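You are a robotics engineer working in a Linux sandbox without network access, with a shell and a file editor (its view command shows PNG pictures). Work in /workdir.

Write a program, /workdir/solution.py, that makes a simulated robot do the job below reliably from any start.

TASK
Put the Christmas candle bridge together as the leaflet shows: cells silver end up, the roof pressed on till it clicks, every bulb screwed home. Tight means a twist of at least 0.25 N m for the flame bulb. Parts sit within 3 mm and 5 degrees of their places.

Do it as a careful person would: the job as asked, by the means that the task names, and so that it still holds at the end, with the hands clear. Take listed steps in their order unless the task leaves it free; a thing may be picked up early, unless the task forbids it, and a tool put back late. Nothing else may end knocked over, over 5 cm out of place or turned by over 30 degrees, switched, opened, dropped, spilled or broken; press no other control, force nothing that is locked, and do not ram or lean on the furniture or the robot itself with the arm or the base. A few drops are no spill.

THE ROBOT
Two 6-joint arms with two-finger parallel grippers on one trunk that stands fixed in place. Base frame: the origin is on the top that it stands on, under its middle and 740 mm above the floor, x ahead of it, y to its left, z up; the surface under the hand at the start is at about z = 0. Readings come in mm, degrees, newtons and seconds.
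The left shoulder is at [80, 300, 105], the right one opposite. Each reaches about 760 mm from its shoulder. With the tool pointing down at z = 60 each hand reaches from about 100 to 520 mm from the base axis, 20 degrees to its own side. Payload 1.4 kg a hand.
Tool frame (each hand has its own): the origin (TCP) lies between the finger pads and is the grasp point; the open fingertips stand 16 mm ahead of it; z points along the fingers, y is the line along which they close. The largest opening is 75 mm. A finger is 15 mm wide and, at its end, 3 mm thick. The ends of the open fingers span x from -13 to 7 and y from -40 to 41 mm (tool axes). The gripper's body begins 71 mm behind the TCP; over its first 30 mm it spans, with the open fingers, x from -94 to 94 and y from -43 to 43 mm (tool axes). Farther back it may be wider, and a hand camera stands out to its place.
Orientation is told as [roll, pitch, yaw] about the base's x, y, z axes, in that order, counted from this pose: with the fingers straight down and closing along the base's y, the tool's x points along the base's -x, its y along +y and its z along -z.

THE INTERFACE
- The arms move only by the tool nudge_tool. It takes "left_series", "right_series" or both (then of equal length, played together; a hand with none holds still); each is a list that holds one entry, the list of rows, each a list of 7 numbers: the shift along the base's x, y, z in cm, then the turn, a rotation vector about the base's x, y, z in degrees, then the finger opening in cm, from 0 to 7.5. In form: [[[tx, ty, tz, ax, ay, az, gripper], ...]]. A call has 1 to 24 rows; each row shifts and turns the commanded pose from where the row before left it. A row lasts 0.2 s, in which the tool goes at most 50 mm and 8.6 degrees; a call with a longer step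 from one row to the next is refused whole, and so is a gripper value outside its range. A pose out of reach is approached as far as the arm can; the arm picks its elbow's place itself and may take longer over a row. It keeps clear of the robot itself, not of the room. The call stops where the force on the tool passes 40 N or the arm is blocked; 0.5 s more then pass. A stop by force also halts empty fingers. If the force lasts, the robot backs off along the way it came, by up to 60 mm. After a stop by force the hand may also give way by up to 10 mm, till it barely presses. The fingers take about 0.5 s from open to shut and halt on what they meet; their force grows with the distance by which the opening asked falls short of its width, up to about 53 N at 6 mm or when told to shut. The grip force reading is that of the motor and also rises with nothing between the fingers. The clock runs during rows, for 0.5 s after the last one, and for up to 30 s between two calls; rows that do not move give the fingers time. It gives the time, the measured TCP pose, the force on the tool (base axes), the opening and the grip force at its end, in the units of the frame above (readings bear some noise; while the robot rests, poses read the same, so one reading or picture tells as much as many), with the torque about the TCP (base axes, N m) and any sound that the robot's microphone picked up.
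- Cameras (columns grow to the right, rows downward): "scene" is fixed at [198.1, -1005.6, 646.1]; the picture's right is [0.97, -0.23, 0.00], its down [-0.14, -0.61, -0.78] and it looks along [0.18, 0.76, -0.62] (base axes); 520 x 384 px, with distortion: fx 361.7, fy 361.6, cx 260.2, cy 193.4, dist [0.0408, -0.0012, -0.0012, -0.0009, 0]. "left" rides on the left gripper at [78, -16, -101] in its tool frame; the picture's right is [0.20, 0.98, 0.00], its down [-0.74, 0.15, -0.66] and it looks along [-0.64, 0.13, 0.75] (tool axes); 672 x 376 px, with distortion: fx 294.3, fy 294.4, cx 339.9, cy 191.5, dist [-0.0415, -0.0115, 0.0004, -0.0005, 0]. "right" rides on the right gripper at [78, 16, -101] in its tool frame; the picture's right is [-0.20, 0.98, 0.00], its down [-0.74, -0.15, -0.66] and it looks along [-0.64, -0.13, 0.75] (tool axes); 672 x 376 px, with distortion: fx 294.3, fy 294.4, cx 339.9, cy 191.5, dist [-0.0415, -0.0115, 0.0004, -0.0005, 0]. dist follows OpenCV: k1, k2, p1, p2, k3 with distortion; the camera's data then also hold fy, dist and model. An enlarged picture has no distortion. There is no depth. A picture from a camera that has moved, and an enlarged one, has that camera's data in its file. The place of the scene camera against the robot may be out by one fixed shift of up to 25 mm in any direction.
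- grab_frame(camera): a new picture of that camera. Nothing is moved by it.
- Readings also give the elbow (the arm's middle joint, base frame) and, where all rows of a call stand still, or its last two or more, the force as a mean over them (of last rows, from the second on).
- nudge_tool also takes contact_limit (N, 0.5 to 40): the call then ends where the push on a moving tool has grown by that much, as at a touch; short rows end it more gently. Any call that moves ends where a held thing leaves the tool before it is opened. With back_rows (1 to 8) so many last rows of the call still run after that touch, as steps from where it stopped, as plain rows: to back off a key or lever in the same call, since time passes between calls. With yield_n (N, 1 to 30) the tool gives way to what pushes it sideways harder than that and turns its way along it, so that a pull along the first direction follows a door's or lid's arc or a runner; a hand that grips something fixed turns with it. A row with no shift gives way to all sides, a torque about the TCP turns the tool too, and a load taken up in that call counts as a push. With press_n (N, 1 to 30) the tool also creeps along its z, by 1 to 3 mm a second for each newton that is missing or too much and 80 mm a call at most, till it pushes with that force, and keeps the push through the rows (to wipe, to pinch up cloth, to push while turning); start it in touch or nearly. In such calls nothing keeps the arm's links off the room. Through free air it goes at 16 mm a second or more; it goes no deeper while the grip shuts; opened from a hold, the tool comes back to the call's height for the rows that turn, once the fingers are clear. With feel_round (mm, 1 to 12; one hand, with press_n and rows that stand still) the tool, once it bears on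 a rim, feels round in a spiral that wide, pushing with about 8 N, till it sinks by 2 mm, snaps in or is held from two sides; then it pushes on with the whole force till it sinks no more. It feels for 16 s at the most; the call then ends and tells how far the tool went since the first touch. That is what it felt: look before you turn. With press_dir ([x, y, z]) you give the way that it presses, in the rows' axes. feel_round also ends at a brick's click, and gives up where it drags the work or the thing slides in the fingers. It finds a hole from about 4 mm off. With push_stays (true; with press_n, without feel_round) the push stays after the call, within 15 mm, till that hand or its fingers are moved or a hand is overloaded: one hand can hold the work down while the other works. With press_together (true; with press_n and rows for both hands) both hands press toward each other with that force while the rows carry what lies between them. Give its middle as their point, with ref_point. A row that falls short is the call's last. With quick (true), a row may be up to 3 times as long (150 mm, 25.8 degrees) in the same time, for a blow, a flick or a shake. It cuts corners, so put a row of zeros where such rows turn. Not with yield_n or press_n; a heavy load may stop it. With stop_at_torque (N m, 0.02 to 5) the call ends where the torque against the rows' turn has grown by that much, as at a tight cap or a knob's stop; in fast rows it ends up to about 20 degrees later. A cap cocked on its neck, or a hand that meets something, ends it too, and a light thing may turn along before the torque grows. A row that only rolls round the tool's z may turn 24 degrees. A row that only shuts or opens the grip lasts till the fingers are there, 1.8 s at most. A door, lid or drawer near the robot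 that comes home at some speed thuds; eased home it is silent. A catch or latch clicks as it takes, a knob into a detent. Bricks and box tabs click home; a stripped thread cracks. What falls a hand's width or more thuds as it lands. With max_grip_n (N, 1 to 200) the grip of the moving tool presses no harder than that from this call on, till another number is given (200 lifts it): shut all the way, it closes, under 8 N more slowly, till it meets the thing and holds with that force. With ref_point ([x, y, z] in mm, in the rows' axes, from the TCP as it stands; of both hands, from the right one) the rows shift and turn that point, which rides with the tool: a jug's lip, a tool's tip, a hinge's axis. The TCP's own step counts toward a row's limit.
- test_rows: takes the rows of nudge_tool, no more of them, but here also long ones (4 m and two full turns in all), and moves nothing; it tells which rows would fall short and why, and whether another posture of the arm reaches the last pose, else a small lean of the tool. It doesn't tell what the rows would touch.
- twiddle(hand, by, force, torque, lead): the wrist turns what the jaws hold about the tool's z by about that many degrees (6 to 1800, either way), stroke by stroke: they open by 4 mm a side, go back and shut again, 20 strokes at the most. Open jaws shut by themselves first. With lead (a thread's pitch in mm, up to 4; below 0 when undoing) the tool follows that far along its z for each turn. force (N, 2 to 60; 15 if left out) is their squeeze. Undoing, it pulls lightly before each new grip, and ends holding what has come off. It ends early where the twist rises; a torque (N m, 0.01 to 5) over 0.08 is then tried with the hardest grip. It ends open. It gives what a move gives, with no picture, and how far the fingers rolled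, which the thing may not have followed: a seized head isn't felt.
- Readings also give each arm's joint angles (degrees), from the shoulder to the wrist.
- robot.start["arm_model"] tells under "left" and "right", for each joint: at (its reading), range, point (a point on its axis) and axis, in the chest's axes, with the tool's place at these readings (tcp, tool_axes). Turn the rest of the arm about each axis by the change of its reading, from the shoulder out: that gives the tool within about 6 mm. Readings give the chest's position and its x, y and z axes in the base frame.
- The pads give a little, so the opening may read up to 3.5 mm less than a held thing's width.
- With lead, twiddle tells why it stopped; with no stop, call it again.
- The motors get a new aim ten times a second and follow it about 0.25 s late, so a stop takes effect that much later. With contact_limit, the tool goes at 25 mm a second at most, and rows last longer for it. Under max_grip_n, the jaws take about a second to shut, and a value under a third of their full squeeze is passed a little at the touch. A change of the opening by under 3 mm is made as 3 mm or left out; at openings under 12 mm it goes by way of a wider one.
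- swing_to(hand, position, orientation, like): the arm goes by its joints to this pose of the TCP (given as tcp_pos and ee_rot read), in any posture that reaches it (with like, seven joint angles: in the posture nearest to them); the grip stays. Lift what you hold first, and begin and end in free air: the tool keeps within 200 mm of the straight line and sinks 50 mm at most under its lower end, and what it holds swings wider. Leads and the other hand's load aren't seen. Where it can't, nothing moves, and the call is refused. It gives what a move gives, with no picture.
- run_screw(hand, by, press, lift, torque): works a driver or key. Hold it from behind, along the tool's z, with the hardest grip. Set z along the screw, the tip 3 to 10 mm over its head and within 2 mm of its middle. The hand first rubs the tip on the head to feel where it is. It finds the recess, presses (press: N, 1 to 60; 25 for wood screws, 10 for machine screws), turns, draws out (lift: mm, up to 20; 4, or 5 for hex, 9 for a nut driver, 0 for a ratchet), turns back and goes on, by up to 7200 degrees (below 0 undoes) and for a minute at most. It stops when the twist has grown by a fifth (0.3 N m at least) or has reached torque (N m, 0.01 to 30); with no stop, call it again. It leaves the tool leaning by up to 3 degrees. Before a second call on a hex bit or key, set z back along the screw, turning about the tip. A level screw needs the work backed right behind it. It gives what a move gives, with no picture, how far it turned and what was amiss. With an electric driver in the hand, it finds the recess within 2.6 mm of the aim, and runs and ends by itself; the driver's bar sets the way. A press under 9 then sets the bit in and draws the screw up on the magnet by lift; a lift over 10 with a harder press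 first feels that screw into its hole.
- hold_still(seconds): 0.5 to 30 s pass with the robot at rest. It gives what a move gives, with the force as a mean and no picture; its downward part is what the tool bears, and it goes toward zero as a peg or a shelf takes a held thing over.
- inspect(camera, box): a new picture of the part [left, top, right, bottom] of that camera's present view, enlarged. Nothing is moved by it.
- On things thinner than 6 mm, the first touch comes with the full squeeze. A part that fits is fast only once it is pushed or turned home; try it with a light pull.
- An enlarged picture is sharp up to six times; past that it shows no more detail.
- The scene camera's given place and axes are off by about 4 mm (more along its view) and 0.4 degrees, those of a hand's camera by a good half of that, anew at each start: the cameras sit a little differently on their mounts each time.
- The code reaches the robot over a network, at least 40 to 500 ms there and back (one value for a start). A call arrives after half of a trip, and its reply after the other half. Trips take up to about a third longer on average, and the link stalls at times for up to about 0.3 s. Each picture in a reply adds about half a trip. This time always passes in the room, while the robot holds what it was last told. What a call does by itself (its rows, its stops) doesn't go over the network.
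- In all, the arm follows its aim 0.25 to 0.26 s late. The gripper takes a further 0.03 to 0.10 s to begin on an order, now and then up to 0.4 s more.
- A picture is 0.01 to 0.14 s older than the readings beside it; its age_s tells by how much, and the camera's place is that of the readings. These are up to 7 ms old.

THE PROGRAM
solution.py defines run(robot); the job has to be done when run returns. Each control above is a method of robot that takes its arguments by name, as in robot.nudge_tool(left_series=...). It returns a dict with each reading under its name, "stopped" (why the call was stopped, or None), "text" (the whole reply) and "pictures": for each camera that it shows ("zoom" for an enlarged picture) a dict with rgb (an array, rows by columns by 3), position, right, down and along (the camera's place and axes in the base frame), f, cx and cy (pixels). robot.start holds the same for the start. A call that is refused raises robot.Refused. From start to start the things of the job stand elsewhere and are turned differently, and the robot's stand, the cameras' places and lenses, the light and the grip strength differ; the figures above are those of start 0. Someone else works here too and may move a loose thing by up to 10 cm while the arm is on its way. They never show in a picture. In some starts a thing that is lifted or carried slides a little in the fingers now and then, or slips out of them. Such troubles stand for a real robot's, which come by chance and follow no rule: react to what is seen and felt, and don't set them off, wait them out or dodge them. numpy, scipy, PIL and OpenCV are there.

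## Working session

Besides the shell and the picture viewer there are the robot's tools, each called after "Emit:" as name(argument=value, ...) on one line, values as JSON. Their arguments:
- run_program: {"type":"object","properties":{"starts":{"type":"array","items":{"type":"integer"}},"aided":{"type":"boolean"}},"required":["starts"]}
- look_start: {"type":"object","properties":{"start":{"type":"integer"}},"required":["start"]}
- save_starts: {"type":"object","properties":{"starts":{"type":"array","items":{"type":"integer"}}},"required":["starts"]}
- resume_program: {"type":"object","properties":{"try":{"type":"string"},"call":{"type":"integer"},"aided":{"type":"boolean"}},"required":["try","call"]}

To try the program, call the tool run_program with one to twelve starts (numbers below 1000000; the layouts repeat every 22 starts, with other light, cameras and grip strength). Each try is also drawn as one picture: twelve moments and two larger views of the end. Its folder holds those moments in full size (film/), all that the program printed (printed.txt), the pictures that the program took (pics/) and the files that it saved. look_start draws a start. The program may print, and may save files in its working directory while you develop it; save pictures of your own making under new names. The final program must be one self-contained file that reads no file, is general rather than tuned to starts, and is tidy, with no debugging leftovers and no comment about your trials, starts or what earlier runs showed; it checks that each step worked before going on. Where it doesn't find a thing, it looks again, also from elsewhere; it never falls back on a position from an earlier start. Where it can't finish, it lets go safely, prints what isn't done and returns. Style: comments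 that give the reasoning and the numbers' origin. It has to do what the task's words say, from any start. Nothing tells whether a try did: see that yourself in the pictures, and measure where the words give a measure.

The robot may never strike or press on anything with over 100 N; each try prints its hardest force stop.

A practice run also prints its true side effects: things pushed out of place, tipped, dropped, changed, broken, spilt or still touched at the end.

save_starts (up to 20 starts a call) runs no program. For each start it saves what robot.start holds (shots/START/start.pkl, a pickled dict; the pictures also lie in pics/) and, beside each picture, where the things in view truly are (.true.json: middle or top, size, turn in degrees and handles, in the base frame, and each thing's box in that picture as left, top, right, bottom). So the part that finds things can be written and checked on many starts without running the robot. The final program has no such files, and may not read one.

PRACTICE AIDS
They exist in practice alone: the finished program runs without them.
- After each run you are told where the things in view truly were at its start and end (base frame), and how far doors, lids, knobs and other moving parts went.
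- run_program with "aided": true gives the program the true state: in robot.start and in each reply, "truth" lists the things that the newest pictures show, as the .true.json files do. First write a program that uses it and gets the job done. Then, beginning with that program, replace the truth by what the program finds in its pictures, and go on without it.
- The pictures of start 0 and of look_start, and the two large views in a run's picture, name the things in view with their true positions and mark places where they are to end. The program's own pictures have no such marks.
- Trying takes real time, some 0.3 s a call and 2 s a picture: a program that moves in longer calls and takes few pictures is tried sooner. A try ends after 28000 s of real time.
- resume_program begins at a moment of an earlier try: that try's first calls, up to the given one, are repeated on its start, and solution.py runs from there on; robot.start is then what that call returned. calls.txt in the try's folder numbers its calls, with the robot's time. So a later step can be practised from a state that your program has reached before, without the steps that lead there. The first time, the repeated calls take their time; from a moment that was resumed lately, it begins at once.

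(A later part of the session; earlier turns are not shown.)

```bash
cd /workdir && cat src/h_crew.py src/i_plan.py
```

```text
# ---------------------------------------------------------------- moving about and looking round

def clarity(rays):
    """How well a thing shows at the end of each ray, up to 1: near, and at a slant, since from above a cell is just a dot."""
    distance = np.linalg.norm(rays, axis=-1)
    slant = np.linalg.norm(rays[..., :2], axis=-1) / distance
    return (distance < 680) * np.minimum((380 / distance) ** 2, 1) * np.clip(slant / 0.55, 0.4, 1)


class Crew(Scene):
    """Both arms at the table: one works while the other keeps out of the way."""
    CRUISE = 75.0  # between two jobs a hand stays above this height: a sleeve on a peg reaches to 74 mm

    def __init__(self, robot):
        super().__init__(robot)
        self.rng, self.album, self.parked = np.random.default_rng(0), [], set()
        self.grid = self.wants = None
        self.perches = {hand: self.lookouts(hand) for hand in self.hands}

    def room(self, hand, without=(), floor=0.0, now=False):
        """The obstacles for one arm, with the other arm where it is parked, or where it is `now`."""
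        fixed = [rod(58, (-12, 0, 0), (-12, 0, 115)), rod(30, (22, 0, 60), (-175, 0, 600))]  # the mast between the arms
        for arm in self.hands:
            foot = arm.base[:3, 3] * (1, 1, 0)
            fixed += [rod(50, foot, foot + 140 * EZ), slab(foot - (40, 106, 0), foot + (40, 106, 22))]
            if arm is not hand and (now or arm.parking is not None):
                fixed += arm.prisms(arm.q if now else arm.parking)
        behind = [slab((TABLE[1, 0], -1500, 0), (900, 1500, 1500))]
        if self.leaflet is None:
            behind.append(slab((120, -690, 0), (900, 250, 300)))  # wherever behind the bridge it may stand
        fixed += [(self.site @ T, half, r) for T, half, r in behind]
        for thing in self.things + [self.leaflet] * bool(self.leaflet):
            if thing not in without and not thing.holder:
                fixed += [(self.where(thing) @ T, half, r) for T, half, r in thing.kind.prisms]
        return Room(hand, fixed, floor)

    def go(self, hand, q, floor=CRUISE, still=3, speed=45.0):
        """Bring an arm to the posture q by a free way."""
        if np.isnan(q).any():
            raise Trouble("out of reach")
        balls = hand.balls(None if hand.load else max(hand.opening, hand.reading("finger_gap")))
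        way = find_route(self.room(hand, floor=floor, now=True), hand.q, q, balls, self.rng)
        if way is None and floor > 0:
            way = find_route(self.room(hand, now=True), hand.q, q, balls, self.rng)
        if way is None:
            raise Trouble("no free way")
        self.parked.discard(hand)
        stop = hand.follow(np.array(way[1:]), speed, still)
        if stop:
            raise Trouble(f"the {hand.hand} arm was stopped on its way: {stop}")

    def find_parking(self, hand):
        """A raised posture that is turned outward as far as there is room, with the elbow over the arm's own foot."""
        Q = np.radians([(turn, back, 80 - back, 80, 90, 0) for back in (0, -15, -30) for turn in (-75, -95, -55, -115, -35, -135)])
        hand.parking = Q[np.argmax(np.minimum(self.room(hand).clearance(Q, hand.balls(75)), 22))]

    def park(self, hand):
        if hand not in self.parked:
            self.go(hand, hand.parking, still=0)
            self.parked.add(hand)

    def use(self, hand):
        for other in self.hands:
            if other is not hand:
                self.park(other)

    def look(self, hand):
        """Take a picture and learn from it. Returns the things seen."""
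        data = self.robot.grab_frame(camera=hand.hand)["pictures"][hand.hand]
        pic = self.picture(hand, data)
        seen = self.study(hand, pic)
        if self.leaflet is None:
            self.album.append((hand, [h.q for h in self.hands], hand.reading("finger_gap"), data))
        else:
            self.tick_off(pic)
        return seen

    def enlarged(self, hand, X, size):
        """A picture of what lies within `size` mm of the points X."""
        whole = hand.lens()
        uv = whole.project(np.atleast_2d(X))
        half = np.ptp(uv, axis=0) / 2 + size * whole.scale(np.atleast_2d(X)[0])
        half = np.clip(max(half[0] / whole.w, half[1] / whole.h), 0.09, 0.41) * np.array([whole.w, whole.h])
        middle = np.clip((uv.min(0) + uv.max(0)) / 2, half + 1, (whole.w, whole.h) - half - 1)
        box = [int(a) for a in (*(middle - half), *(middle + half))]
        return self.picture(hand, self.robot.inspect(camera=hand.hand, box=box)["pictures"]["zoom"])

    def measure_fingers(self, hand):
        """Find the fingertips in the first pictures: the camera sits some 2 mm differently on its mount each time."""
        views = []
        for *_, data in [entry for entry in self.album if entry[0] is hand]:
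            pic = Picture(data, self.gains[hand.hand])
            pic.T = pose()
            pic.covered[int(pic.c[1] + 0.34 * pic.f):] = 1  # farther back the fingers' shape is only roughly modelled
            views.append((pic, []))
        fit = fit_edges(views, fingers(hand.reading("finger_gap")), hand.tcp, spread(2, 0.15), (12, 8, 5, 3, 2))
        if fit.share > 0.5:
            hand.tcp = fit.T

    def table_points(self):
        """Points spread over the part of the table that an arm can reach."""
        grid = np.stack(np.meshgrid(*(np.arange(lo + 15, hi, 30.0) for lo, hi in TABLE.T), [10.0]), -1).reshape(-1, 3)
        X = apply(self.site, grid)
        keep = np.min([np.linalg.norm(X - hand.foot, axis=1) for hand in self.hands], 0) < 760
        if self.leaflet:
            keep &= LEAFLET.pieces[0].distance(apply(inv(self.leaflet.T), X)) > 0
        return X[keep]

    def lookouts(self, hand):
        """Postures, but for the first joint, in which the camera looks down from 270 to 480 mm; few of all postures do."""
        Q = np.radians(self.rng.uniform((0, -45, 45, 35, 40, -112), (0, 40, 130, 84, 140, 112), (25000, 6)))
        eye = hand.forward(Q) @ hand.camera
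        return Q[(eye[:, 2, 2] < -0.72) & (eye[:, 2, 3] > 270) & (eye[:, 2, 3] < 480)]

    def best_view(self, hand, X, wants, floor, with_bridge=False):
        """The posture that shows most of the wanted points X at little travel: it, its worth, and how well each point shows."""
        Q = self.rng.choice(self.perches[hand], 900)
        Q[:, 0] = np.radians(self.rng.uniform(-115, 85, len(Q)))
        eye, lens = hand.eye(Q), hand.lens()
        keep = (eye @ hand.tcp)[:, 2, 3] > floor + 35

        def showing(eyes, points):
            C = apply(inv(eyes), points)
            return lens.shows(lens.pixels(C), 25) * clarity(points - eyes[:, None, :3, 3])

        if with_bridge:
            keep &= (showing(eye, apply(self.bridge.T, STEPS)) > 0).sum(1) >= 4
        Q, shown = Q[keep][:300], showing(eye[keep][:300], X)
        worth = shown @ wants / (1 + length(Q - hand.q) / 1500) * (length(Q - hand.q) > 60)
        room, order = self.room(hand, floor=floor), np.argsort(-worth)
        for some in (order[i:i + 30] for i in range(0, len(order), 30)):
            for k in some[room.clearance(Q[some], hand.balls()) > 25]:
                return Q[k], worth[k], shown[k]
        return None, 0.0, None

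    def tick_off(self, pic):
        """Lower the wish to look again at the points of the table that this picture shows bare or explained."""
        uv = pic.project(self.grid)
        ok = pic.shows(uv, 10)
        u, v = np.round(uv[ok]).astype(int).T
        odd = pic.grown(pic.grown(~(pic.shades["table"] | self.explained(pic)), -1), 10)
        self.wants[ok] *= 1 - clarity(self.grid[ok] - pic.T[:3, 3]) * np.where(odd[v, u], 0.15, 0.9)

    def search(self, done, near=None, most=40):
        """Look over the table from ever new places, first round the point `near`, until done() holds."""
        if near is not None:
            self.wants = 0.02 + (np.linalg.norm(self.grid - near, axis=1) < 150)
        for _ in range(most):
            if done():
                break
            # A thing that was seen only once or twice counts for as much as a hand's breadth of unseen table.
            unsure = [apply(t.T, t.kind.centre) for t in self.things if t.sightings < 3]
            X, wants = np.vstack([self.grid, *unsure]), np.r_[self.wants, np.full(len(unsure), 12 * self.wants.max())]
            views = {hand: self.best_view(hand, X, wants, 130) for hand in self.hands}
            hand = max(views, key=lambda h: views[h][1] * (0.5 if h in self.parked else 1))
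            q, _, shown = views[hand]
            if q is not None:
                self.use(hand)
                self.go(hand, q, 110)
                self.look(hand)
                self.wants *= 1 - 0.3 * shown[:len(self.grid)]
        return done()

    def rise(self):
        """Lift both hands blindly. They start at the top of what they reach with the fingers down, so they also lean outward."""
        for hand in self.hands:
            T, outward = hand.aim, rot(EZ * hand.sign * hand.q[0])
            hand.send([turned(shifted(T, 12 * k * EZ), outward @ EY * -3.2 * k * DEG, T[:3, 3] + 12 * k * EZ) for k in range(1, 11)], 0)

    def spot_bridge(self):
        """Look from high up until the bridge is found. These postures are drawn back and turned inward, so nothing is near."""
        for hand in self.hands[::-1]:
            home = hand.q
            for turn in (22, 45, 0):
                hand.follow(np.radians([[max(turn, hand.q[0] / DEG * (turn == 0)), -15, 92, 84, 62, 90]]), still=3)
                data = self.robot.grab_frame(camera=hand.hand)["pictures"][hand.hand]
                self.gains[hand.hand] = balance(data)
                pic = self.picture(hand, data)
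                T, score = find_bridge(pic)
                if score > 0.33:
                    self.bridge = self.add(BRIDGE, T)
                    if self.track(hand, pic, self.bridge, T):
                        self.site = self.bridge.T
                        return
                    self.forget(self.bridge)
            hand.follow(home[None], still=0)
        raise Trouble("the bridge is nowhere to be seen")

    def survey(self):
        """Calibrate both arms on the bridge, then find everything else."""
        self.rise()
        self.spot_bridge()
        for hand in self.hands:
            self.find_parking(hand)
        X = self.table_points()
        # The leaflet stands behind the bridge; its front edge has to be seen before anything goes lower.
        wants = 1.0 + 3 * (np.abs(apply(inv(self.site), X)[:, 0] - 100) < 70)
        for hand in self.hands[::-1]:
            self.use(hand)
            for k in range(7):
                q, _, shown = self.best_view(hand, X, wants, 215, with_bridge=k < 5)
                if q is not None:
                    self.go(hand, q, 190)
                    self.look(hand)
                    wants *= 1 - 0.6 * shown
                if k == 1:
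                    self.measure_fingers(hand)
                    hand.set_opening(0, rows=1)  # shut fingers hide less
            self.site = self.bridge.T
        self.review()
        self.search(lambda: all(len(self.loose(kind)) >= kind.count for kind in PARTS))

    def review(self):
        """Go through the first pictures again, now that it is known where they were taken from."""
        now = {hand: hand.q for hand in self.hands}

        def pictures():
            for hand, postures, opening, data in self.album:
                for arm, q in zip(self.hands, postures):
                    self.belief.arrive(arm, q)
                yield hand, self.picture(hand, data, opening)

        self.find_leaflet(pic for _, pic in pictures())
        self.grid = self.table_points()
        self.wants = np.ones(len(self.grid))
        for hand, pic in pictures():
            self.study(hand, pic)
            self.tick_off(pic)
        for hand, q in now.items():
            self.belief.arrive(hand, q)


# ---------------------------------------------------------------- choosing how to take a part, and where to bring it

class Hold:
    """The ways to take a kind of part across one width, as poses of the tool in the part's axes.

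    Each row brings a point of the pads to the part's axis, `height` above its foot; each column is that row on the part
    turned so that it looks the same. `liked` is the lean against the axis at which the hand's camera sees both the
    part's foot and where it goes; a hold without one only serves to move the part on the table."""

    def __init__(self, width, height, rows, force, liked=None, turns=36, cost=0.0):
        self.width, self.point, self.force, self.liked, self.cost = width, height * EZ, force, liked, cost
        self.grips = np.array([pose(self.point, R) @ pose(-np.array(pad, float)) for R, pad in rows])
        self.turns = pose(R=rot(np.outer(np.arange(turns) * 2 * math.pi / turns, EZ)))

    def tools(self, T, grips=None):
        """The tool's poses for the part at T, or at each of a stack of poses."""
        return T[..., None, None, :, :] @ self.turns @ (self.grips if grips is None else grips)[:, None]

    def awkwardness(self, grips):
        if self.liked is None:
            return np.full(len(grips), np.inf)
        return np.minimum(((np.arctan2(-grips[:, 2, 0], -grips[:, 2, 2]) / DEG - self.liked) / 25) ** 2, 5)


def from_above(pad, side=0.0):
    return [(tool_axes(side * DEG, lean * DEG), pad) for lean in np.arange(-30, 51, 5.0)]


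def round_about(radius):
    """Rows at all leans, each as deep as lets the fingertip's corners stay 2.5 mm above the table that the part lies on."""
    rows = []
    for lean in np.arange(-140, 141, 5.0):
        lying_lean = abs(abs(lean) - 90) * DEG * (abs(lean) >= 40)
        beyond = (radius - 2.5 - 6 * math.sin(lying_lean)) / math.cos(lying_lean)
        rows.append((tool_axes(0.0, lean * DEG), (0.5, 0, 16 - max(beyond, 3))))
    return rows


END_TO_END = [(rot(EX * side * math.pi / 2) @ rot(EZ * askew * DEG), (x, 0, 12)) for side in (-1, 1)
              for x, askew in ((-3.5, 0), (0, 0), (4, 0), (0, -8), (0, 8))]
HOLDS = {CELL: [Hold(14, 43, round_about(7), 25, 15), Hold(50, 25, END_TO_END, 10, turns=72, cost=3)],
         ROOF: [Hold(42.4, 16, from_above((0, 0, 8), 90), 30, 0, turns=2), Hold(68.4, 19, from_above((0, 0, 8)), 30, 15, turns=2, cost=3)],
         DISH: [Hold(41.3, 8.5, from_above((1, 0, 12.5)), 20, 20)],
         SLEEVE: [Hold(21.6, 45, round_about(10.8), 15, 35), Hold(61.5, 31, END_TO_END, 10, turns=72, cost=3)],
         BULB: [Hold(20.6, 24, round_about(10.3), 20, 60), Hold(54, 27, END_TO_END, 8, turns=72, cost=3)]}
RISE = 35.0  # the hand comes straight down from this high, and leaves so


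class Goal:
    """A part's place in the bridge's axes; `depth` is how far it slides onto or into its seat."""

    def __init__(self, name, kind, at, depth):
        self.name, self.kind, self.place, self.depth = name, kind, pose(at), depth
        self.rise = max(depth + 10, RISE)


# In the leaflet's order; the low posts come before the high ones, so that the hand never reaches past a taller candle.
GOALS = ([Goal(f"cell {k + 1}", CELL, hole - 33.9 * EZ, 33.9) for k, hole in enumerate(CELL_HOLES)]
         + [Goal("the roof", ROOF, COTTAGE + EAVES * EZ, LIP - EAVES)]
         + [Goal(f"{kind.name} {k + 1}", kind, STEPS[k] + z * EZ, depth)
            for kind, z, depth in ((DISH, 0, POST), (SLEEVE, 3, POST - 3), (BULB, POST - 9, 9)) for k in (0, 4, 1, 3, 2)])


class Planner(Crew):
    """Weighs holds and ways by one cost: 0 is easy, about 10 is barely possible."""
    DETOUR = 3.0  # what it costs to put a part down and take it again

    def effort(self, hand, tools, rise, opening, room=None):
        """The cost of bringing the tool straight down to each of these poses, from joints near their ends and from tight spots."""
        cost = np.full(tools.shape[:-2], np.inf)
        slant = np.abs(tools[..., 2, 1])
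        which = np.nonzero((slant < 0.36) & (tools[..., 2, 2] < 0.3))
        Q = hand.solve(shifted(tools[which], np.linspace(0, rise, 3)[:, None, None] * EZ))
        leeway = hand.leeway(Q).min(0) / DEG
        ok = leeway > 2.5
        which, Q = tuple(i[ok] for i in which), Q[:, ok]
        cost[which] = (np.maximum(14 - leeway[ok], 0) / 6) ** 2 + (slant[which] / 0.12) ** 2
        if ok.any():
            checked = Q if room else Q[:1]
            clear = (room or Room(hand, [])).clearances(checked.reshape(-1, 6), hand_balls(hand.sign, opening))
            clear = clear.reshape(len(checked), ok.sum(), -1).min(0)
            tight = np.maximum(np.r_[np.full(clear.shape[1] - 1, 9.0), 3.0] - clear, 0)
            cost[which] += np.where(clear.min(1) > 0.8, ((tight / 4.5) ** 2).sum(1), np.inf)
        return cost

    def fitting(self, hand, hold, goal, grips=None):
        """The cost of fitting the part with each hold, and the tool's poses at the end of it."""
        grips = hold.grips if grips is None else grips
        tools = hold.tools(self.bridge.T @ goal.place, grips)
        return self.effort(hand, tools, goal.rise, hold.width + 8, self.room(hand)) + hold.awkwardness(grips)[:, None], tools

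    def poses_of(self, thing, hold, skew=0.0):
        """The poses that a loose part may be taken to have, with its x axis down if it lies.

        With a skew, they are turned on the table: closing fingers turn a light part until it lies along them."""
        T, kind = thing.T, thing.kind
        if kind is not ROOF and T[2, 2] < 0.995:
            T = T @ pose(R=rot(EZ * math.atan2(-T[2, 1], -T[2, 0])))
        T = shifted(T, -min(apply(T, kind.pieces[0].corners)[:, 2].min(), 0) * EZ)
        poses = [T]
        if kind is SLEEVE and T[2, 2] < 0.5:
            poses.append(turned(T, T[:3, 0] * math.pi, apply(T, kind.centre)))
        if skew:
            poses = [turned(T, EZ * skew * side, apply(T, hold.point)) for T in poses for side in (-1, 1)
                     if hold.liked is not None and (kind is ROOF or T[2, 2] < 0.5)]
        return np.array(poses).reshape(-1, 4, 4)

    def blockers(self, thing):
        """The loose parts that lie on this one or lean over it."""
        balls = thing.kind.balls_at(thing.T)
        X = balls[:, :3] + np.array([10, 20, 35])[:, None, None] * EZ
        middle = apply(thing.T, thing.kind.centre)
        return [t for kind in PARTS for t in self.loose(kind) if t is not thing and apply(t.T, kind.centre)[2] > middle[2] + 3
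                and Room(None, [(t.T @ T, half, r) for T, half, r in kind.prisms]).distances(X, balls[:, 3]).min() < -2.5]

    def free_poses(self, kind, without, count=90):
        """Ways for a part to rest on bare table, 55 mm from everything else."""
        X = self.grid[np.min([np.linalg.norm(self.grid - hand.foot, axis=1) for hand in self.hands], 0) < 480]
        X = X[(np.abs(apply(inv(self.site), X)[:, :2] - TABLE.mean(0)) < np.ptp(TABLE, axis=0) / 2 - 70).all(1)]
        free = self.room(self.hands[0], without).distances(X[:, None], np.zeros(1), 90).min(1)
        X, free = X[free > 45], free[free > 45]
        # Where both arms reach, a part can change hands; such spots are few, so they are drawn more often.
        odds = (free / 90) ** 2 * (1 + 12 * (np.max([np.linalg.norm(X - hand.foot, axis=1) for hand in self.hands], 0) < 520))
        poses = []
        for x, y, _ in self.rng.choice(X, count, p=odds / odds.sum()):
            rest = kind.rests[self.rng.integers(len(kind.rests))][0]
            poses.append(on_table(x, y, self.rng.uniform(0, 2 * math.pi)) @ shifted(rest, -apply(rest, kind.centre) * (1, 1, 0)))
        return np.array(poses)

    def way_stations(self, goal, without, keep=10):
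        """Free poses on the table from which the goal can be served at once, and what that costs."""
        poses = self.free_poses(goal.kind, without)
        fittings = [(hand, hold, self.fitting(hand, hold, goal)[0].min(1) + hold.cost) for hand in self.hands for hold in HOLDS[goal.kind]]

        def onward(poses, checked):
            costs = [np.full(len(poses), np.inf)]
            for hand, hold, fitting in fittings:
                rows = fitting < fitting.min() + 4
                if rows.any():
                    tools = hold.tools(poses, hold.grips[rows])[:, :, ::1 + 2 * (goal.kind is DISH)]
                    effort = self.effort(hand, tools, RISE, hold.width + 12, self.room(hand, without) if checked else None)
                    costs.append((effort.min(2) + fitting[rows]).min(1))
            return np.min(costs, 0)

        rough = onward(poses, False)
        poses = poses[rough < min(rough.min() + 3, 30)][:3 * keep]
        return poses, onward(poses, True)

    def laying(self, hand, hold, stations, without, grips=None):
        """The cost of going on by way of each station with each hold, and the tool's poses there."""
        poses, onward = stations
        tools = hold.tools(poses, grips)
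        effort = self.effort(hand, tools, RISE, hold.width + 10, self.room(hand, without))
        return effort + onward[:, None, None] + self.DETOUR, tools

    def takings(self, things, afterwards, skew=0.0):
        """The best way to take one of the things: (cost, hand, thing, hold, the part's pose and the tool's in the thing's axes).

        afterwards(hand, hold, rows) gives the cost of going on with each of these rows of the hold."""
        best = (np.inf,)
        for hand in self.hands:
            for hold in HOLDS[things[0].kind]:
                found = []
                for thing in things:
                    poses = self.poses_of(thing, hold, skew)
                    tools = hold.tools(poses)
                    opening = min(hold.width + 12 + 25 * skew, 75)
                    found.append((thing, poses, tools, self.effort(hand, tools, RISE, opening, self.room(hand, [thing]))))
                rows = np.any([np.isfinite(effort).any((0, 2)) for *_, effort in found], 0)
                later = np.full(len(rows), np.inf)
                if rows.any():
                    later[rows] = afterwards(hand, hold, rows)
                for thing, poses, tools, effort in found:
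                    cost = effort + later[:, None] + hold.cost + (skew / (12 * DEG)) ** 2 + 0.3 * (hand in self.parked) + 1.5 * thing.failures
                    if cost.size and cost.min() < best[0]:
                        k = np.unravel_index(cost.argmin(), cost.shape)
                        best = (cost[k], hand, thing, hold, inv(thing.T) @ poses[k[0]], inv(thing.T) @ tools[k])
        return best

    def choose(self, things, goal):
        """The best way to take one of the things for this goal, at once or by way of the table."""
        best = self.takings(things, lambda hand, hold, rows: self.fitting(hand, hold, goal, hold.grips[rows])[0].min(1))
        stations = None
        for skew in np.radians([0, 12, 22, 32]):
            if best[0] < self.DETOUR + 2 + (skew / (12 * DEG)) ** 2:
                break
            stations = stations or self.way_stations(goal, [])
            other = self.takings(things, lambda hand, hold, rows: self.laying(hand, hold, stations, [], hold.grips[rows])[0]
                                 .min((0, 2), initial=np.inf), skew)
            best = min(best, other, key=lambda plan: plan[0])
        return best, stations
```

```bash
cd /workdir && cat src/j_hand.py src/k_fit.py; cat tmp/m6.py
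```

```text
# ---------------------------------------------------------------- taking a part and putting it down

def in_axes(cov, R):
    """The covariance of a pose, told in axes in which its present axes are R."""
    B = np.kron(np.eye(2), R)
    return B @ cov @ B.T


def sliding(thing, shift, turn):
    """The covariance of a held part's pose after it has slid and turned between the pads by about so much."""
    arm = -thing.grip[:3, :3] @ thing.hold.point
    turns = np.array([EX * 0.3, EY, EZ * 0.3]) * turn * DEG
    if thing.kind is not ROOF:
        turns = turns - np.outer(turns @ thing.grip[:3, 2], thing.grip[:3, 2])
    steps = np.vstack([np.c_[np.diag([shift, 0.4 * shift, shift]), np.zeros((3, 3))], np.c_[cross(turns, arm), turns]])
    return steps.T @ steps + spread(0.01, 0.01)


class Handler(Planner):
    """Takes parts, watches them in the hand, and lets them go."""

    def straight(self, hand, *goals, speed=30.0):
        """Move the tool along straight lines through these poses."""
        Q = np.vstack([hand.line(a, b) for a, b in zip((hand.tool(), *goals), goals)])
        if hand.leeway(Q).min() < -2 * DEG:
            raise Trouble("the way is out of reach")
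        self.parked.discard(hand)
        stop = hand.follow(Q, speed)
        if stop:
            raise Trouble(f"the {hand.hand} hand was stopped: {stop}")

    def lift(self, hand, height=RISE):
        """Go straight up by this much, or as far as the joints allow."""
        Q = hand.line(hand.tool(), shifted(hand.tool(), height * EZ))
        Q = Q[np.cumprod(hand.leeway(Q) > min(hand.leeway(hand.q), 0)) > 0]
        if len(Q):
            hand.follow(Q, 30)

    def peer(self, hand, thing):
        """Look closely at a loose thing. True if it is there."""
        pic = self.enlarged(hand, apply(thing.T, thing.kind.centre), thing.kind.radius + 6)
        return bool(self.track(hand, pic, thing))

    def holds(self, hand, hold):
        """Whether the fingers stand as far apart as on a part; the pads give by up to 3.5 mm."""
        return -5 < hand.reading("finger_gap") - hold.width < 3

    def watch(self, hand, pic):
        """Fit the part in the hand, allowing for more and more slip until the picture bears it out."""
        thing, tool = hand.load, hand.tool()
        fits = []
        for shift, turn in ((0.3, 0.7), (2.5, 6), (6, 16)):
            S = in_axes(thing.grip_doubt + sliding(thing, shift, turn), tool[:3, :3])
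            fit = self.fit(pic, thing, S)
            fits.append((fit.share - 0.08 * len(fits), fit, S))
            if fit.share > 0.8:
                break
        _, fit, S = max(fits, key=lambda entry: entry[0])
        if fit.hits < 12 or fit.share < 0.55:
            return False
        thing.grip = inv(tool) @ fit.T
        thing.grip_doubt = in_axes(np.linalg.inv(np.linalg.inv(S) + fit.info), tool[:3, :3].T)
        return True

    def check_load(self, hand):
        if not self.holds(hand, hand.load.hold):
            raise Trouble(f"the {hand.load.kind.name} has left the fingers")

    def take(self, hand, thing, hold, part, tool):
        """Pick a thing up; `part` and `tool` are the poses, in its axes, that it and the tool have once the fingers are shut."""
        self.use(hand)
        skew = angle(part[:3, 2] * np.sign(part[2, 2]), EZ) if thing.kind is not ROOF else abs(yaw_of(part))
        hand.opening = min(hold.width + 12 + 25 * skew, 75)
        self.go(hand, hand.solve(shifted(thing.T @ tool, RISE * EZ)))
        before = thing.T
        seen = thing in self.look(hand)
        if thing not in self.things or not (self.peer(hand, thing) or seen) or norm(gap(before, thing.T)[:3]) > 8:
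            raise Trouble(f"the {thing.kind.name} is not where it was")
        self.straight(hand, shifted(thing.T @ tool, RISE * EZ), shifted(thing.T @ tool, EZ))
        self.peer(hand, thing)
        hand.settle(thing.T @ tool, 1.2)
        hand.set_opening(0, hold.force)
        if not self.holds(hand, hold):
            raise Trouble(f"the fingers did not close on the {thing.kind.name}")
        grip = inv(hand.tool()) @ thing.T @ part
        # The pads bring the part to their middle and turn it until it lies along them.
        point = apply(grip, hold.point)
        if hold.liked is not None:
            line = grip[:3, :3] @ (inv(part) @ tool)[:3, 1] if thing.kind is ROOF else EY - grip[:3, 2] * grip[1, 2]
            grip = turned(grip, rotvec(turn_between(unit(line), EY)), point)
        self.belief.remove(thing)
        thing.holder, thing.hold, thing.grip, hand.load = hand, hold, shifted(grip, -point[1] * EY), thing
        thing.grip_doubt = sliding(thing, 1.0, 3)
        self.lift(hand)
        self.check_load(hand)
        self.watch(hand, self.enlarged(hand, apply(self.where(thing), thing.kind.centre), thing.kind.radius + 4))

    def set_free(self, thing, T, shift, turn):
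        """The thing is loose again, at about T."""
        if thing.holder:
            thing.holder.load = None
        thing.T, thing.holder, thing.place, thing.misses = T, None, None, 0
        self.belief.add(thing, spread(shift, (turn, turn, turn if thing.kind is ROOF else 0.01), T[:3, :3]))

    def lay(self, hand, tool):
        """Put the part down on the table, where the tool has this pose."""
        thing = hand.load
        self.go(hand, hand.solve(shifted(tool, RISE * EZ)))
        self.check_load(hand)
        self.look(hand)
        balls = thing.kind.balls_at(tool @ thing.grip)
        if self.room(hand).distances(balls[None, :, :3], balls[:, 3]).min() < 5:
            raise Trouble("the spot is no longer free")
        self.straight(hand, shifted(tool, 4 * EZ))
        hand.press(3)
        hand.set_opening(min(thing.hold.width + 10, 75))
        self.set_free(thing, self.where(thing), 2.5, 4)
        self.lift(hand)
        self.look(hand)


# ---------------------------------------------------------------- fitting a part to the bridge

class Fitter(Handler):
    """Parts have 0.7 mm of play and a move scatters by half of that, so each is lined up by sight and set down softly."""
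    HOVER = 3.5

    def offset(self, hand, goal):
        """The held part's pose in the axes of its place."""
        return inv(self.bridge.T @ goal.place) @ self.where(hand.load)

    def jolt(self):
        """The bridge stands loose, so a touch may have moved it a little."""
        self.belief.loosen(self.bridge, spread((0.7, 0.7, 0), (0, 0, 0.2)))

    def track_closely(self, hand, pic):
        """Fit the bridge to an enlarged picture, which shows little of its red. True if that worked."""
        H, S = self.belief.seen_from(hand, self.bridge)
        fit = self.fit(pic, self.bridge, S)
        if fit.hits < 25 or fit.share < 0.55:
            return False
        self.belief.absorb(H, S, gap(self.bridge.T, fit.T), fit.info)
        pic.T = hand.eye()
        return True

    def sight(self, hand, goal):
        """Measure the part and its seat in one enlarged picture, so that the arm's errors drop out."""
        thing = hand.load
        self.check_load(hand)
        pic = self.enlarged(hand, [apply(self.bridge.T @ goal.place, goal.depth * EZ), apply(self.where(thing), thing.kind.centre)],
                            max(0.8 * thing.kind.radius, 16))
        self.watch(hand, pic)
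        if not self.track_closely(hand, pic):
            self.belief.loosen(self.bridge, spread((4, 4, 0), (0, 0, 1)))
            if self.bridge not in self.look(hand):
                raise Trouble("the bridge is not where it was")

    def line_up(self, hand, goal, farther):
        """Bring the part just above its seat: upright, and so that the shoulder's turn lands it within half a millimetre.

        It is taken to be `farther` from the camera than it looks. Returns its pose."""
        for k in range(9):
            T = self.where(hand.load)
            T = shifted(T, farther * unit(T[:3, 3] - hand.eye()[:3, 3]))
            mouth = self.bridge.T @ goal.place @ pose(goal.depth * EZ)
            period = math.pi if goal.kind is ROOF else 1e-6
            mouth = mouth @ pose(R=rot(EZ * period * round(yaw_of(inv(mouth) @ T) / period)))
            height = T[2, 3] - mouth[2, 3]
            landing, hover = gap(hand.swing(T, -height)[1], mouth), hand.swing(mouth, self.HOVER)[1]
            upright = norm(landing[3:]) < (1.6 + 0.3 * k) * DEG
            if k == 8 or upright and norm(landing[:2]) < 0.3 + 0.05 * k and 0.5 < height < 2 * self.HOVER:
                return T
            if not upright or norm(gap(T, hover)[:3]) > 10:
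                self.straight(hand, hover @ inv(T) @ hand.tool())
            else:
                hand.shift(T[:3, 3], gap(T, hover)[:3])
            self.sight(hand, goal)

    def enter(self, hand, goal, farther):
        """Lower the lined-up part to 4 mm below its seat's mouth; the soft arm then leans on a rim with about 8 N."""
        T = self.line_up(hand, goal, farther)
        mouth = apply(self.bridge.T @ goal.place, goal.depth * EZ)
        hand.turn_joints(hand.swing(T, mouth[2] - 4.5 - T[2, 3])[0])
        hand.press(5)
        self.jolt()
        self.sight(hand, goal)
        return self.offset(hand, goal)[2, 3] - goal.depth

    def thread(self, hand, goal):
        """Bring the held part to its seat, and a few millimetres onto or into it."""
        thing, farther = hand.load, 0.0
        cost, tools = self.fitting(hand, thing.hold, goal, inv(thing.grip)[None])
        self.go(hand, hand.solve(shifted(tools[0, cost[0].argmin()], goal.rise * EZ)))
        self.check_load(hand)
        self.look(hand)
        self.sight(hand, goal)
        for _ in range(8):
            height = self.enter(hand, goal, farther)
            if height < -3:
                return
            # It stands on the rim, so its height is known, and with that how far along the camera's ray it is.
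            T = self.where(thing)
            farther = np.clip(0.8 * height / unit(hand.eye()[:3, 3] - T[:3, 3])[2], -3, 3)
            hand.turn_joints(hand.swing(T, 5 + 1.5 * self.HOVER)[0])
            self.sight(hand, goal)
        raise Trouble(f"the {thing.kind.name} does not go in")

    def push_home(self, hand, goal, force):
        for _ in range(4):
            left = self.offset(hand, goal)[2, 3]
            if hand.press(force, int(np.clip(3 * left / force + 3, 4, 24))) < 1.5 or self.offset(hand, goal)[2, 3] < 1:
                break

    def release(self, hand, goal):
        thing = hand.load
        hand.set_opening(min(thing.hold.width + 8, 75))
        thing.holder, thing.place, hand.load = None, goal.place, None
        self.lift(hand)

SCREW=Hold(20.6,24,[(tool_axes(0.0,l*DEG),(0.5,0,9)) for l in np.arange(0,46,5.0)],25,0)
def runs_(ok):
    best=(0,0)
    for i in range(len(ok)):
        n=0
        while n<len(ok) and ok[(i+n)%len(ok)]: n+=1
        best=max(best,(n,i))
    return best
def twist(hand,X,deg,per=6,**k):
    T=hand.tool(); n=math.ceil(abs(deg)/per)
    Q=hand.solve(np.array([turned(T,-EZ*deg*DEG*i/n,X) for i in range(1,n+1)]))
    A=hand.forward(Q); A0=hand.forward(hand.solve(T)); aims=[moved(hand.aim,gap(A0,a)) for a in A]
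    z0=hand.tool()[2,3]
    stop=hand.send(in_short_steps(hand.aim,aims),2,**k)
    if 'press_n' in k: hand.adrift=True
    say(_C[0],'  twist',deg,'got',f2(gap(T,hand.tool())*[1,1,1,57.3,57.3,57.3],1),'z',round(hand.tool()[2,3],1),status(hand),'mean',hand.reply.get(hand.hand+'_mean force'))
    return stop
def bulb_fit(c,hand,t,T):
    t.T=T; pic=c.enlarged(hand,apply(T,t.kind.centre),t.kind.radius+14); c.track_closely(hand,pic)
    pl,t.place=t.place,None; fit=c.fit(pic,t,spread(3,5)); t.T=fit.T; snapshot(c,pic,[t,c.bridge],'bulb'); t.place=pl; M=inv(c.where(t))@fit.T; say(c,'  bulb',fit.hits,fit.total,f2(M[:3,3],1),f2(np.degrees(M[:2,2]),1)); return fit.T
def bulb(c,goal):
    hand=fetch(c,goal); t=hand.load
    cost,tools=c.fitting(hand,t.hold,goal,inv(t.grip)[None]); c.goal=goal
    c.go(hand,hand.solve(shifted(tools[0,cost[0].argmin()],goal.rise*EZ))); c.look(hand); c.sight(hand,goal); say(c,'lean',lean_of(inv(t.grip)))
    checkpoint(c)
    c.enter(hand,goal,0); hand.press(5,8); c.sight(hand,goal)
    T=c.where(t); c.release(hand,goal); T=bulb_fit(c,hand,t,T); checkpoint(c)
    best=None
    for h in c.hands:
        cost=c.effort(h,SCREW.tools(T),20,30,c.room(h,[t])); R=[runs_(row<7) for row in cost]; say(c,h.hand,R)
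        for i,(n,k) in enumerate(R):
            sc=min(n,13)-0.3*i+1.5*(h is hand)
            if best is None or sc>best[0]: best=(sc,h,i,min(n,13),k+(n-min(n,13))//2)
    _,hand,i,n,k=best; say(c,'screw',hand.hand,'lean',5*i,'n',n); c.use(hand); hand.opening=30
    def start(T): return SCREW.tools(pose(T[:3,3],T0[:3,:3]))[i,(k+n-1)%36]
    T0=pose(T[:3,3],rot(EZ*yaw_of(T))); c.go(hand,hand.solve(shifted(start(T),25*EZ))); c.look(hand); T=bulb_fit(c,hand,t,T)
    for stroke in range(9):
        axis=apply(c.bridge.T@goal.place,0*EZ); G=start(pose((*axis[:2],T[2,3])))
        if stroke==0: c.straight(hand,G)
        hand.settle(G,1.0); hand.set_opening(0,25); say(c,' stroke',stroke,status(hand)); X=apply(hand.tool()@inv(SCREW.grips[i]),0*EZ); done=0
        for part in range(3):
            stop=twist(hand,X,(n-1)*10/3,press_n=3,press_dir=hand.downward(),stop_at_torque=0.3)
            if stop: break
        hand.set_opening(30); T=bulb_fit(c,hand,t,T)
        if stop: break
        axis=apply(c.bridge.T@goal.place,0*EZ); G=start(pose((*axis[:2],T[2,3]))); now=hand.tool(); a=gap(now,G)[5]%(2*math.pi)
        hand.follow(hand.solve(np.array([turned(G,-EZ*a*(1-s),axis) for s in np.linspace(0,1,20)])))
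    c.lift(hand); checkpoint(c)
def run(robot):
    c=begin(robot,Fitter)
    try:
        c.survey(); checkpoint(c)
        for goal in (GOALS[13],GOALS[17],GOALS[0],GOALS[4],GOALS[9]):
          try:
            if goal.kind is BULB: bulb(c,goal); continue
            hand=fetch(c,goal); t=hand.load; c.thread(hand,goal); c.push_home(hand,goal,8)
            c.release(hand,goal); done_look(c,hand,t); checkpoint(c)
          except Trouble:
            traceback.print_exc()
            if any(h.load for h in c.hands): break
    except Exception: traceback.print_exc()
    c.robot.save()
```

```bash
cd /workdir && cat tmp/hooks.py tmp/dbg.py tmp/rec.py; cat b.sh build.sh py; cat tmp/dry3.py; cat tmp/rp.py; cat tmp/t4.py
```

```text
# ---- development only: logging by wrapping; everything goes to dev.txt, important lines to the print
_log=open('dev.txt','w')
def say(c,*a): print(f'[{len(c.robot.log)+c.robot.first}]',*a,file=_log,flush=True)
def tell(c,*a): say(c,*a); print(*a)
def checkpoint(c):
    n=len(c.robot.log)+c.robot.first; dump_state(c,f'state{n}.pkl'); say(c,'checkpoint',n,'t',c.hands[0].reply['t'],c.hands[1].reply['t'],'cpu',round(time.process_time()))
def wrap_(cls,name,after=None,before=None):
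    f=getattr(cls,name)
    def g(self,*a,**k):
        if before: before(self,*a,**k)
        r=f(self,*a,**k)
        if after: after(self,r,*a,**k)
        return r
    setattr(cls,name,g)
_C=[]
def extras(r): return {k:v for k,v in r.items() if not k.startswith(('left_','right_','chest','text','pictures','truth','stopped','arm_model')) and k!='t' and 'joints allow' not in k}
def status(h): return f"F{f2(h.reading('ft_force'),1)} M{f2(h.reading('ft_torque'))} gap {h.reading('finger_gap')} gf {h.reading('finger_force')} {h.reply['stopped'] or ''} {extras(h.reply) or ''}"
def off_(c,hand,goal):
    M=c.offset(hand,goal); return f"{f2(M[:3,3]-goal.depth*EZ,1)} tilt {f2(np.degrees(M[:2,2]),1)}"
def lean_of(G): return round(math.degrees(math.atan2(-G[2,0],-G[2,2])))
def _enl(c,pic,*a,**k): c.pic=pic
wrap_(Crew,'enlarged',_enl)
def _fit(c,fit,pic,thing,*a,**k): c.__dict__.setdefault('fits',{})[thing.kind.name]=f'{fit.hits}/{fit.total}'
wrap_(Scene,'fit',_fit)
def _sight(c,r,hand,goal):
    say(c,'  sight',off_(c,hand,goal),c.fits[hand.load.kind.name],c.fits['bridge']); snapshot(c,c.pic,[hand.load,c.bridge],'sight')
wrap_(Fitter,'sight',_sight)
def _goal(c,hand,goal): c.goal=goal; say(c,'thread',goal.name,'lean',lean_of(inv(hand.load.grip)))
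wrap_(Fitter,'thread',None,_goal)
def _press(h,r,force,*k):
    c=_C[0]; say(c,'  press',force,k or '',round(r,1),off_(c,h,c.goal) if h.load and getattr(c,'goal',None) else '',status(h))
wrap_(Hand,'press',_press)
def _take0(c,hand,t,hold,P,G): c.goal=None; say(c,'take',t.kind.name,hand.hand,f2(t.T[:3,3],0),'tilt',round(angle(t.T[:3,2],EZ)/DEG),'lean',lean_of(inv(P)@G),'w',hold.width); c.g0=inv(G)@P
def _take(c,r,hand,t,*a): say(c,'  taken',f2(gap(c.g0,t.grip)*[1,1,1,57,57,57],1),c.fits[t.kind.name],status(hand)); snapshot(c,c.pic,[t],'held')
wrap_(Handler,'take',_take,_take0)
def _peer(c,r,hand,t):
    if not r: say(c,'  peer failed',c.fits.get(t.kind.name)); snapshot(c,c.pic,[t],'peerfail')
wrap_(Handler,'peer',_peer)
def _stop(h,r,aims):
    if r or extras(h.reply): say(_C[0],'  !!',h.hand,r,status(h))
wrap_(Hand,'note',_stop)
def _tj(h,r,dq):
    c=_C[0]
    if h.load and getattr(c,'goal',None) and not dq[2]: say(c,'  swing',off_(c,h,c.goal),status(h))
wrap_(Hand,'turn_joints',_tj)
_begin=begin
def begin(*a):
    c=_begin(*a); _C[:]=[c]; return c
_dump=dump_state
def dump_state(c,path): c.__dict__.pop('pic',None); _dump(c,path)
def fetch(c,goal):
    for leg in range(4):
        things=c.loose(goal.kind)
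        if not things: c.search(lambda:c.loose(goal.kind)); things=c.loose(goal.kind)
        best,st=c.choose([t for t in things if not c.blockers(t)] or things,goal); cost,hand,t,hold,P,G=best; say(c,goal.name,'cost',round(cost,1))
        c.take(hand,t,hold,P,G); G=inv(t.grip)[None]
        f=c.fitting(hand,hold,goal,G)[0].min()
        if st is None and f<10: return hand
        l,tools=c.laying(hand,hold,st or c.way_stations(goal,[]),[],G)
        if f<=l.min(initial=np.inf): return hand
        k=np.unravel_index(l.argmin(),l.shape); say(c,'lay',f2(tools[k][:3,3],0),f,l.min()); c.lay(hand,tools[k])
def done_look(c,hand,t):
    pic=c.enlarged(hand,apply(c.where(t),t.kind.centre),t.kind.radius+14); c.track_closely(hand,pic)
    fit=c.fit(pic,t,spread(2,2)); snapshot(c,pic,[t,c.bridge],'done'); M=inv(c.where(t))@fit.T; say(c,'  done',fit.hits,fit.total,f2(M[:3,3],1),f2(np.degrees(M[:2,2]),1))

# ---- development only
def _draw(c,pic,things,k=1.0):
    im=cv2.resize(cv2.cvtColor(pic.rgb.clip(0,255).astype(np.uint8),cv2.COLOR_RGB2BGR),None,fx=k,fy=k)
    for t in things:
        X,uv,n,o=edge_points(pic,t.kind.pieces,c.where(t),c.others(pic,t),8)
        for p in uv: cv2.circle(im,tuple(np.round(((p+.5)*k-.5)*8).astype(int).tolist()),10,(0,255,0) if t is not c.bridge else (255,255,0),-1,cv2.LINE_AA,shift=3)
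    return im
def snapshot(c,pic,things,name):
    cv2.imwrite(f'd{len(c.robot.log)+c.robot.first:04d}_{name}.jpg',_draw(c,pic,things))
def f2(v,n=2): return np.round(np.asarray(v,float),n).tolist()
def say(c,*a): print(f'[{len(c.robot.log)+c.robot.first}]',*a)
def status(h): return f"F{f2(h.reading('ft_force'),1)} M{f2(h.reading('ft_torque'))} gap {h.reading('finger_gap')} gf {h.reading('finger_force')} stop {h.reply['stopped']} "+' '.join(f'{k}={v}' for k,v in h.reply.items() if 'sound' in k or 'heard' in k)
def checkpoint(c):
    n=len(c.robot.log)+c.robot.first; dump_state(c,f'state{n}.pkl'); print('checkpoint',n)
def begin(robot,cls,resume=None):
    R=Recorder(robot); R.first=0
    if resume is None or robot.start['t']==0: c=cls(R)
    else:
        R.first=resume[1]; c=load_state(f'/workdir/runs/{resume[0]}/state{resume[1]}.pkl',R,cls)
    R.state=lambda:{h.hand:h.q for h in c.hands}
    return c

# ---- development only: records every call with its reply
import pickle, time, traceback
class Recorder:
    def __init__(s, robot): s.robot=robot; s.start=robot.start; s.Refused=robot.Refused; s.log=[]; s.truth={}; s.take(robot.start)
    def take(s,r):
        for t in r.get('truth',[]): s.truth[t['name'],tuple(t['centre'])]=t
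    def __getattr__(s,name):
        def f(**k):
            r=getattr(s.robot,name)(**k); s.take(r); s.log.append((name,k,{**{a:b for a,b in r.items() if a!='truth'},'pictures':{c:{a:b for a,b in p.items() if a!='rgb'} for c,p in r.get('pictures',{}).items()}},s.state() if r.get('pictures') else None)); return r
        return f
    def state(s): return None
    def save(s,**k): pickle.dump(dict(**k,first=s.__dict__.get('first',0),start=s.start,log=s.log,truth=s.truth),open('log.pkl','wb'))
class _P(pickle.Pickler):
    def persistent_id(s,o):
        if isinstance(o,Kind): return ('kind',o.name)
        if isinstance(o,Recorder) or type(o).__name__=='Dummy': return ('robot',)
        if isinstance(o,type) and globals().get(o.__name__) is o: return ('class',o.__name__)
        if 'Hold' in globals() and isinstance(o,Hold): return ('hold',)+[(k.name,i) for k in HOLDS for i,h in enumerate(HOLDS[k]) if h is o][0]
        if 'Goal' in globals() and isinstance(o,Goal): return ('goal',o.name)
def dump_state(c,path):
    album,c.album=c.album,[]; shots=c.__dict__.pop('shots',None); per,c.perches=c.perches,{h:p[:1500].astype(np.float32) for h,p in c.perches.items()}
    with open(path,'wb') as f: _P(f).dump(c)
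    c.album=album; c.perches=per
    if shots: c.shots=shots
def load_state(path,robot,cls=None):
    kinds={k.name:k for k in PARTS+HOLDERS+(BRIDGE,LEAFLET)}
    class U(pickle.Unpickler):
        def persistent_load(s,p):
            return {'kind':lambda:kinds[p[1]],'robot':lambda:robot,'class':lambda:globals()[p[1]],'hold':lambda:HOLDS[kinds[p[1]]][p[2]],'goal':lambda:[g for g in GOALS if g.name==p[1]][0]}[p[0]]()
    c=U(open(path,'rb')).load()
    if cls: c.__class__=cls
    c.perches={h:p.astype(float) for h,p in c.perches.items()}
    return c
#!/bin/bash
cd /workdir; ./build.sh src/[a-z]_*.py tmp/rec.py tmp/dbg.py tmp/hooks.py "$@"
#!/bin/bash
# usage: build.sh file... -> solution.py
cat "$@" > /workdir/solution.py; python3 -m py_compile /workdir/solution.py
#!/bin/bash
cd /workdir; OMP_NUM_THREADS=1 OPENBLAS_NUM_THREADS=1 PYTHONPATH=/workdir:/workdir/tmp:$PYTHONPATH exec python3 "$@"
# dry run of the dev program from a saved survey, with perception stubbed: ./py tmp/dry3.py STATE extra.py CLASS
from rp import *
from dry import Dummy
g=prog(sys.argv[2]); globals().update({k:v for k,v in g.items() if k[0]!='_'})
class D2(Dummy):
    def nudge_tool(s,**k):
        h=[h for h in c.hands if h.hand+'_series' in k][0]
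        if 'press_n' in k:
            d=0.5 if not(h.load and getattr(c,'goal',None)) else min(c.offset(h,c.goal)[2,3],len(k[h.hand+'_series'][0])*k['press_n']/3)
            s.T[h.hand]=shifted(s.T[h.hand],np.array(k['press_dir'])*d)
        r=super().nudge_tool(**k); r['t']=1
        if h.opening==0 and getattr(c,'w',0): r[h.hand+'_finger_gap']=c.w
        return r
R=D2(int(sys.argv[1])); rec=Recorder(R); rec.first=0; c=load_state(f'/workdir/states/s{sys.argv[1]}.pkl',rec,g[sys.argv[3]]); g['_C'][:]=[c]
for h in c.hands: h.adrift=False; h.note_picture=lambda p:None; h.mount=np.eye(4); h.aim=R.T[h.hand]=h.forward(h.q); h.motors=h.q; h.reply=R.r
c.fits={k.name:'' for k in PARTS+(BRIDGE,)}
Crew.survey=lambda c:None; Crew.look=lambda c,h:list(c.things); Handler.peer=lambda *a:True; Handler.watch=lambda *a:True; Fitter.track_closely=lambda *a:True; Handler.holds=lambda *a:True
t0=Handler.take
def tk(c,hand,t,hold,*a): c.w=hold.width; t0(c,hand,t,hold,*a)
Handler.take=tk; g['snapshot']=lambda *a:None; g['checkpoint']=lambda c:None; g['begin']=lambda *a:c; rec.save=lambda **k:None
if len(sys.argv)>4: exec(sys.argv[4])
t=time.time(); g['run'](R); print(R.n,'calls',time.time()-t)
# offline replay of a logged try with the present code: G=prog(); c=resume(G,run,checkpoint)
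from dev import *
import traceback
class End(Exception): pass
class Replay:
    class Refused(Exception): pass
    def __init__(s,run,at=0):
        s.D=loadlog(run); s.first=s.D.get('first',0); s.n=max(at-s.first,0); s.start=s.D['start'] if s.n==0 else s.D['log'][s.n-1][2]
    def __getattr__(s,name):
        def f(**k):
            if s.n>=len(s.D['log']): raise End('log ends')
            n,kk,r,_=s.D['log'][s.n]
            if n!=name: raise End(f'call {s.n+s.first+1}: {name} instead of {n}')
            s.n+=1; return r
        return f
def prog(*extra):
    g={}; fs=sorted(glob.glob('/workdir/src/[a-z]_*.py'))+['/workdir/tmp/rec.py','/workdir/tmp/dbg.py','/workdir/tmp/hooks.py']+['/workdir/'+e for e in extra]
    src=''.join(open(f).read() for f in fs); open('/tmp/lib.py','w').write(src); os.makedirs('/tmp/dry',exist_ok=True); os.chdir('/tmp/dry'); exec(compile(src,'/tmp/lib.py','exec'),g); return g
def resume(g,run,at,cls,src=None):
    R=g['Recorder'](Replay(run,at)); R.first=at
    c=g[cls](R) if at==0 else g['load_state'](f'/workdir/runs/{src or run}/state{at}.pkl',R,g[cls]); return c
from rp import *
g=prog(); c=resume(g,'023_start6',49,'Fitter'); g['_C'][:]=[c]
f0=g['Scene'].fit; k=[0]
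def fit(s,pic,thing,S,begin=None):
    r=f0(s,pic,thing,S,begin)
    if thing is s.bridge:
        print(len(s.robot.log)+49,'bridge',r.hits,r.total,pic.enlarged,g['gap'](thing.T,r.T)*[1,1,1,57,57,57],np.sqrt(np.diag(S))*[1,1,1,57,57,57],s.colours(pic,thing,r.T))
        cv2.imwrite(f'/tmp/dry/b{k[0]}.png',overlay(g,pic,[(thing.kind.pieces,thing.T)],1)); k[0]+=1
    return r
g['Scene'].fit=fit
try:
    goal=g['GOALS'][0]; h=g['fetch'](c,goal); c.thread(h,goal)
except Exception: traceback.print_exc()
```

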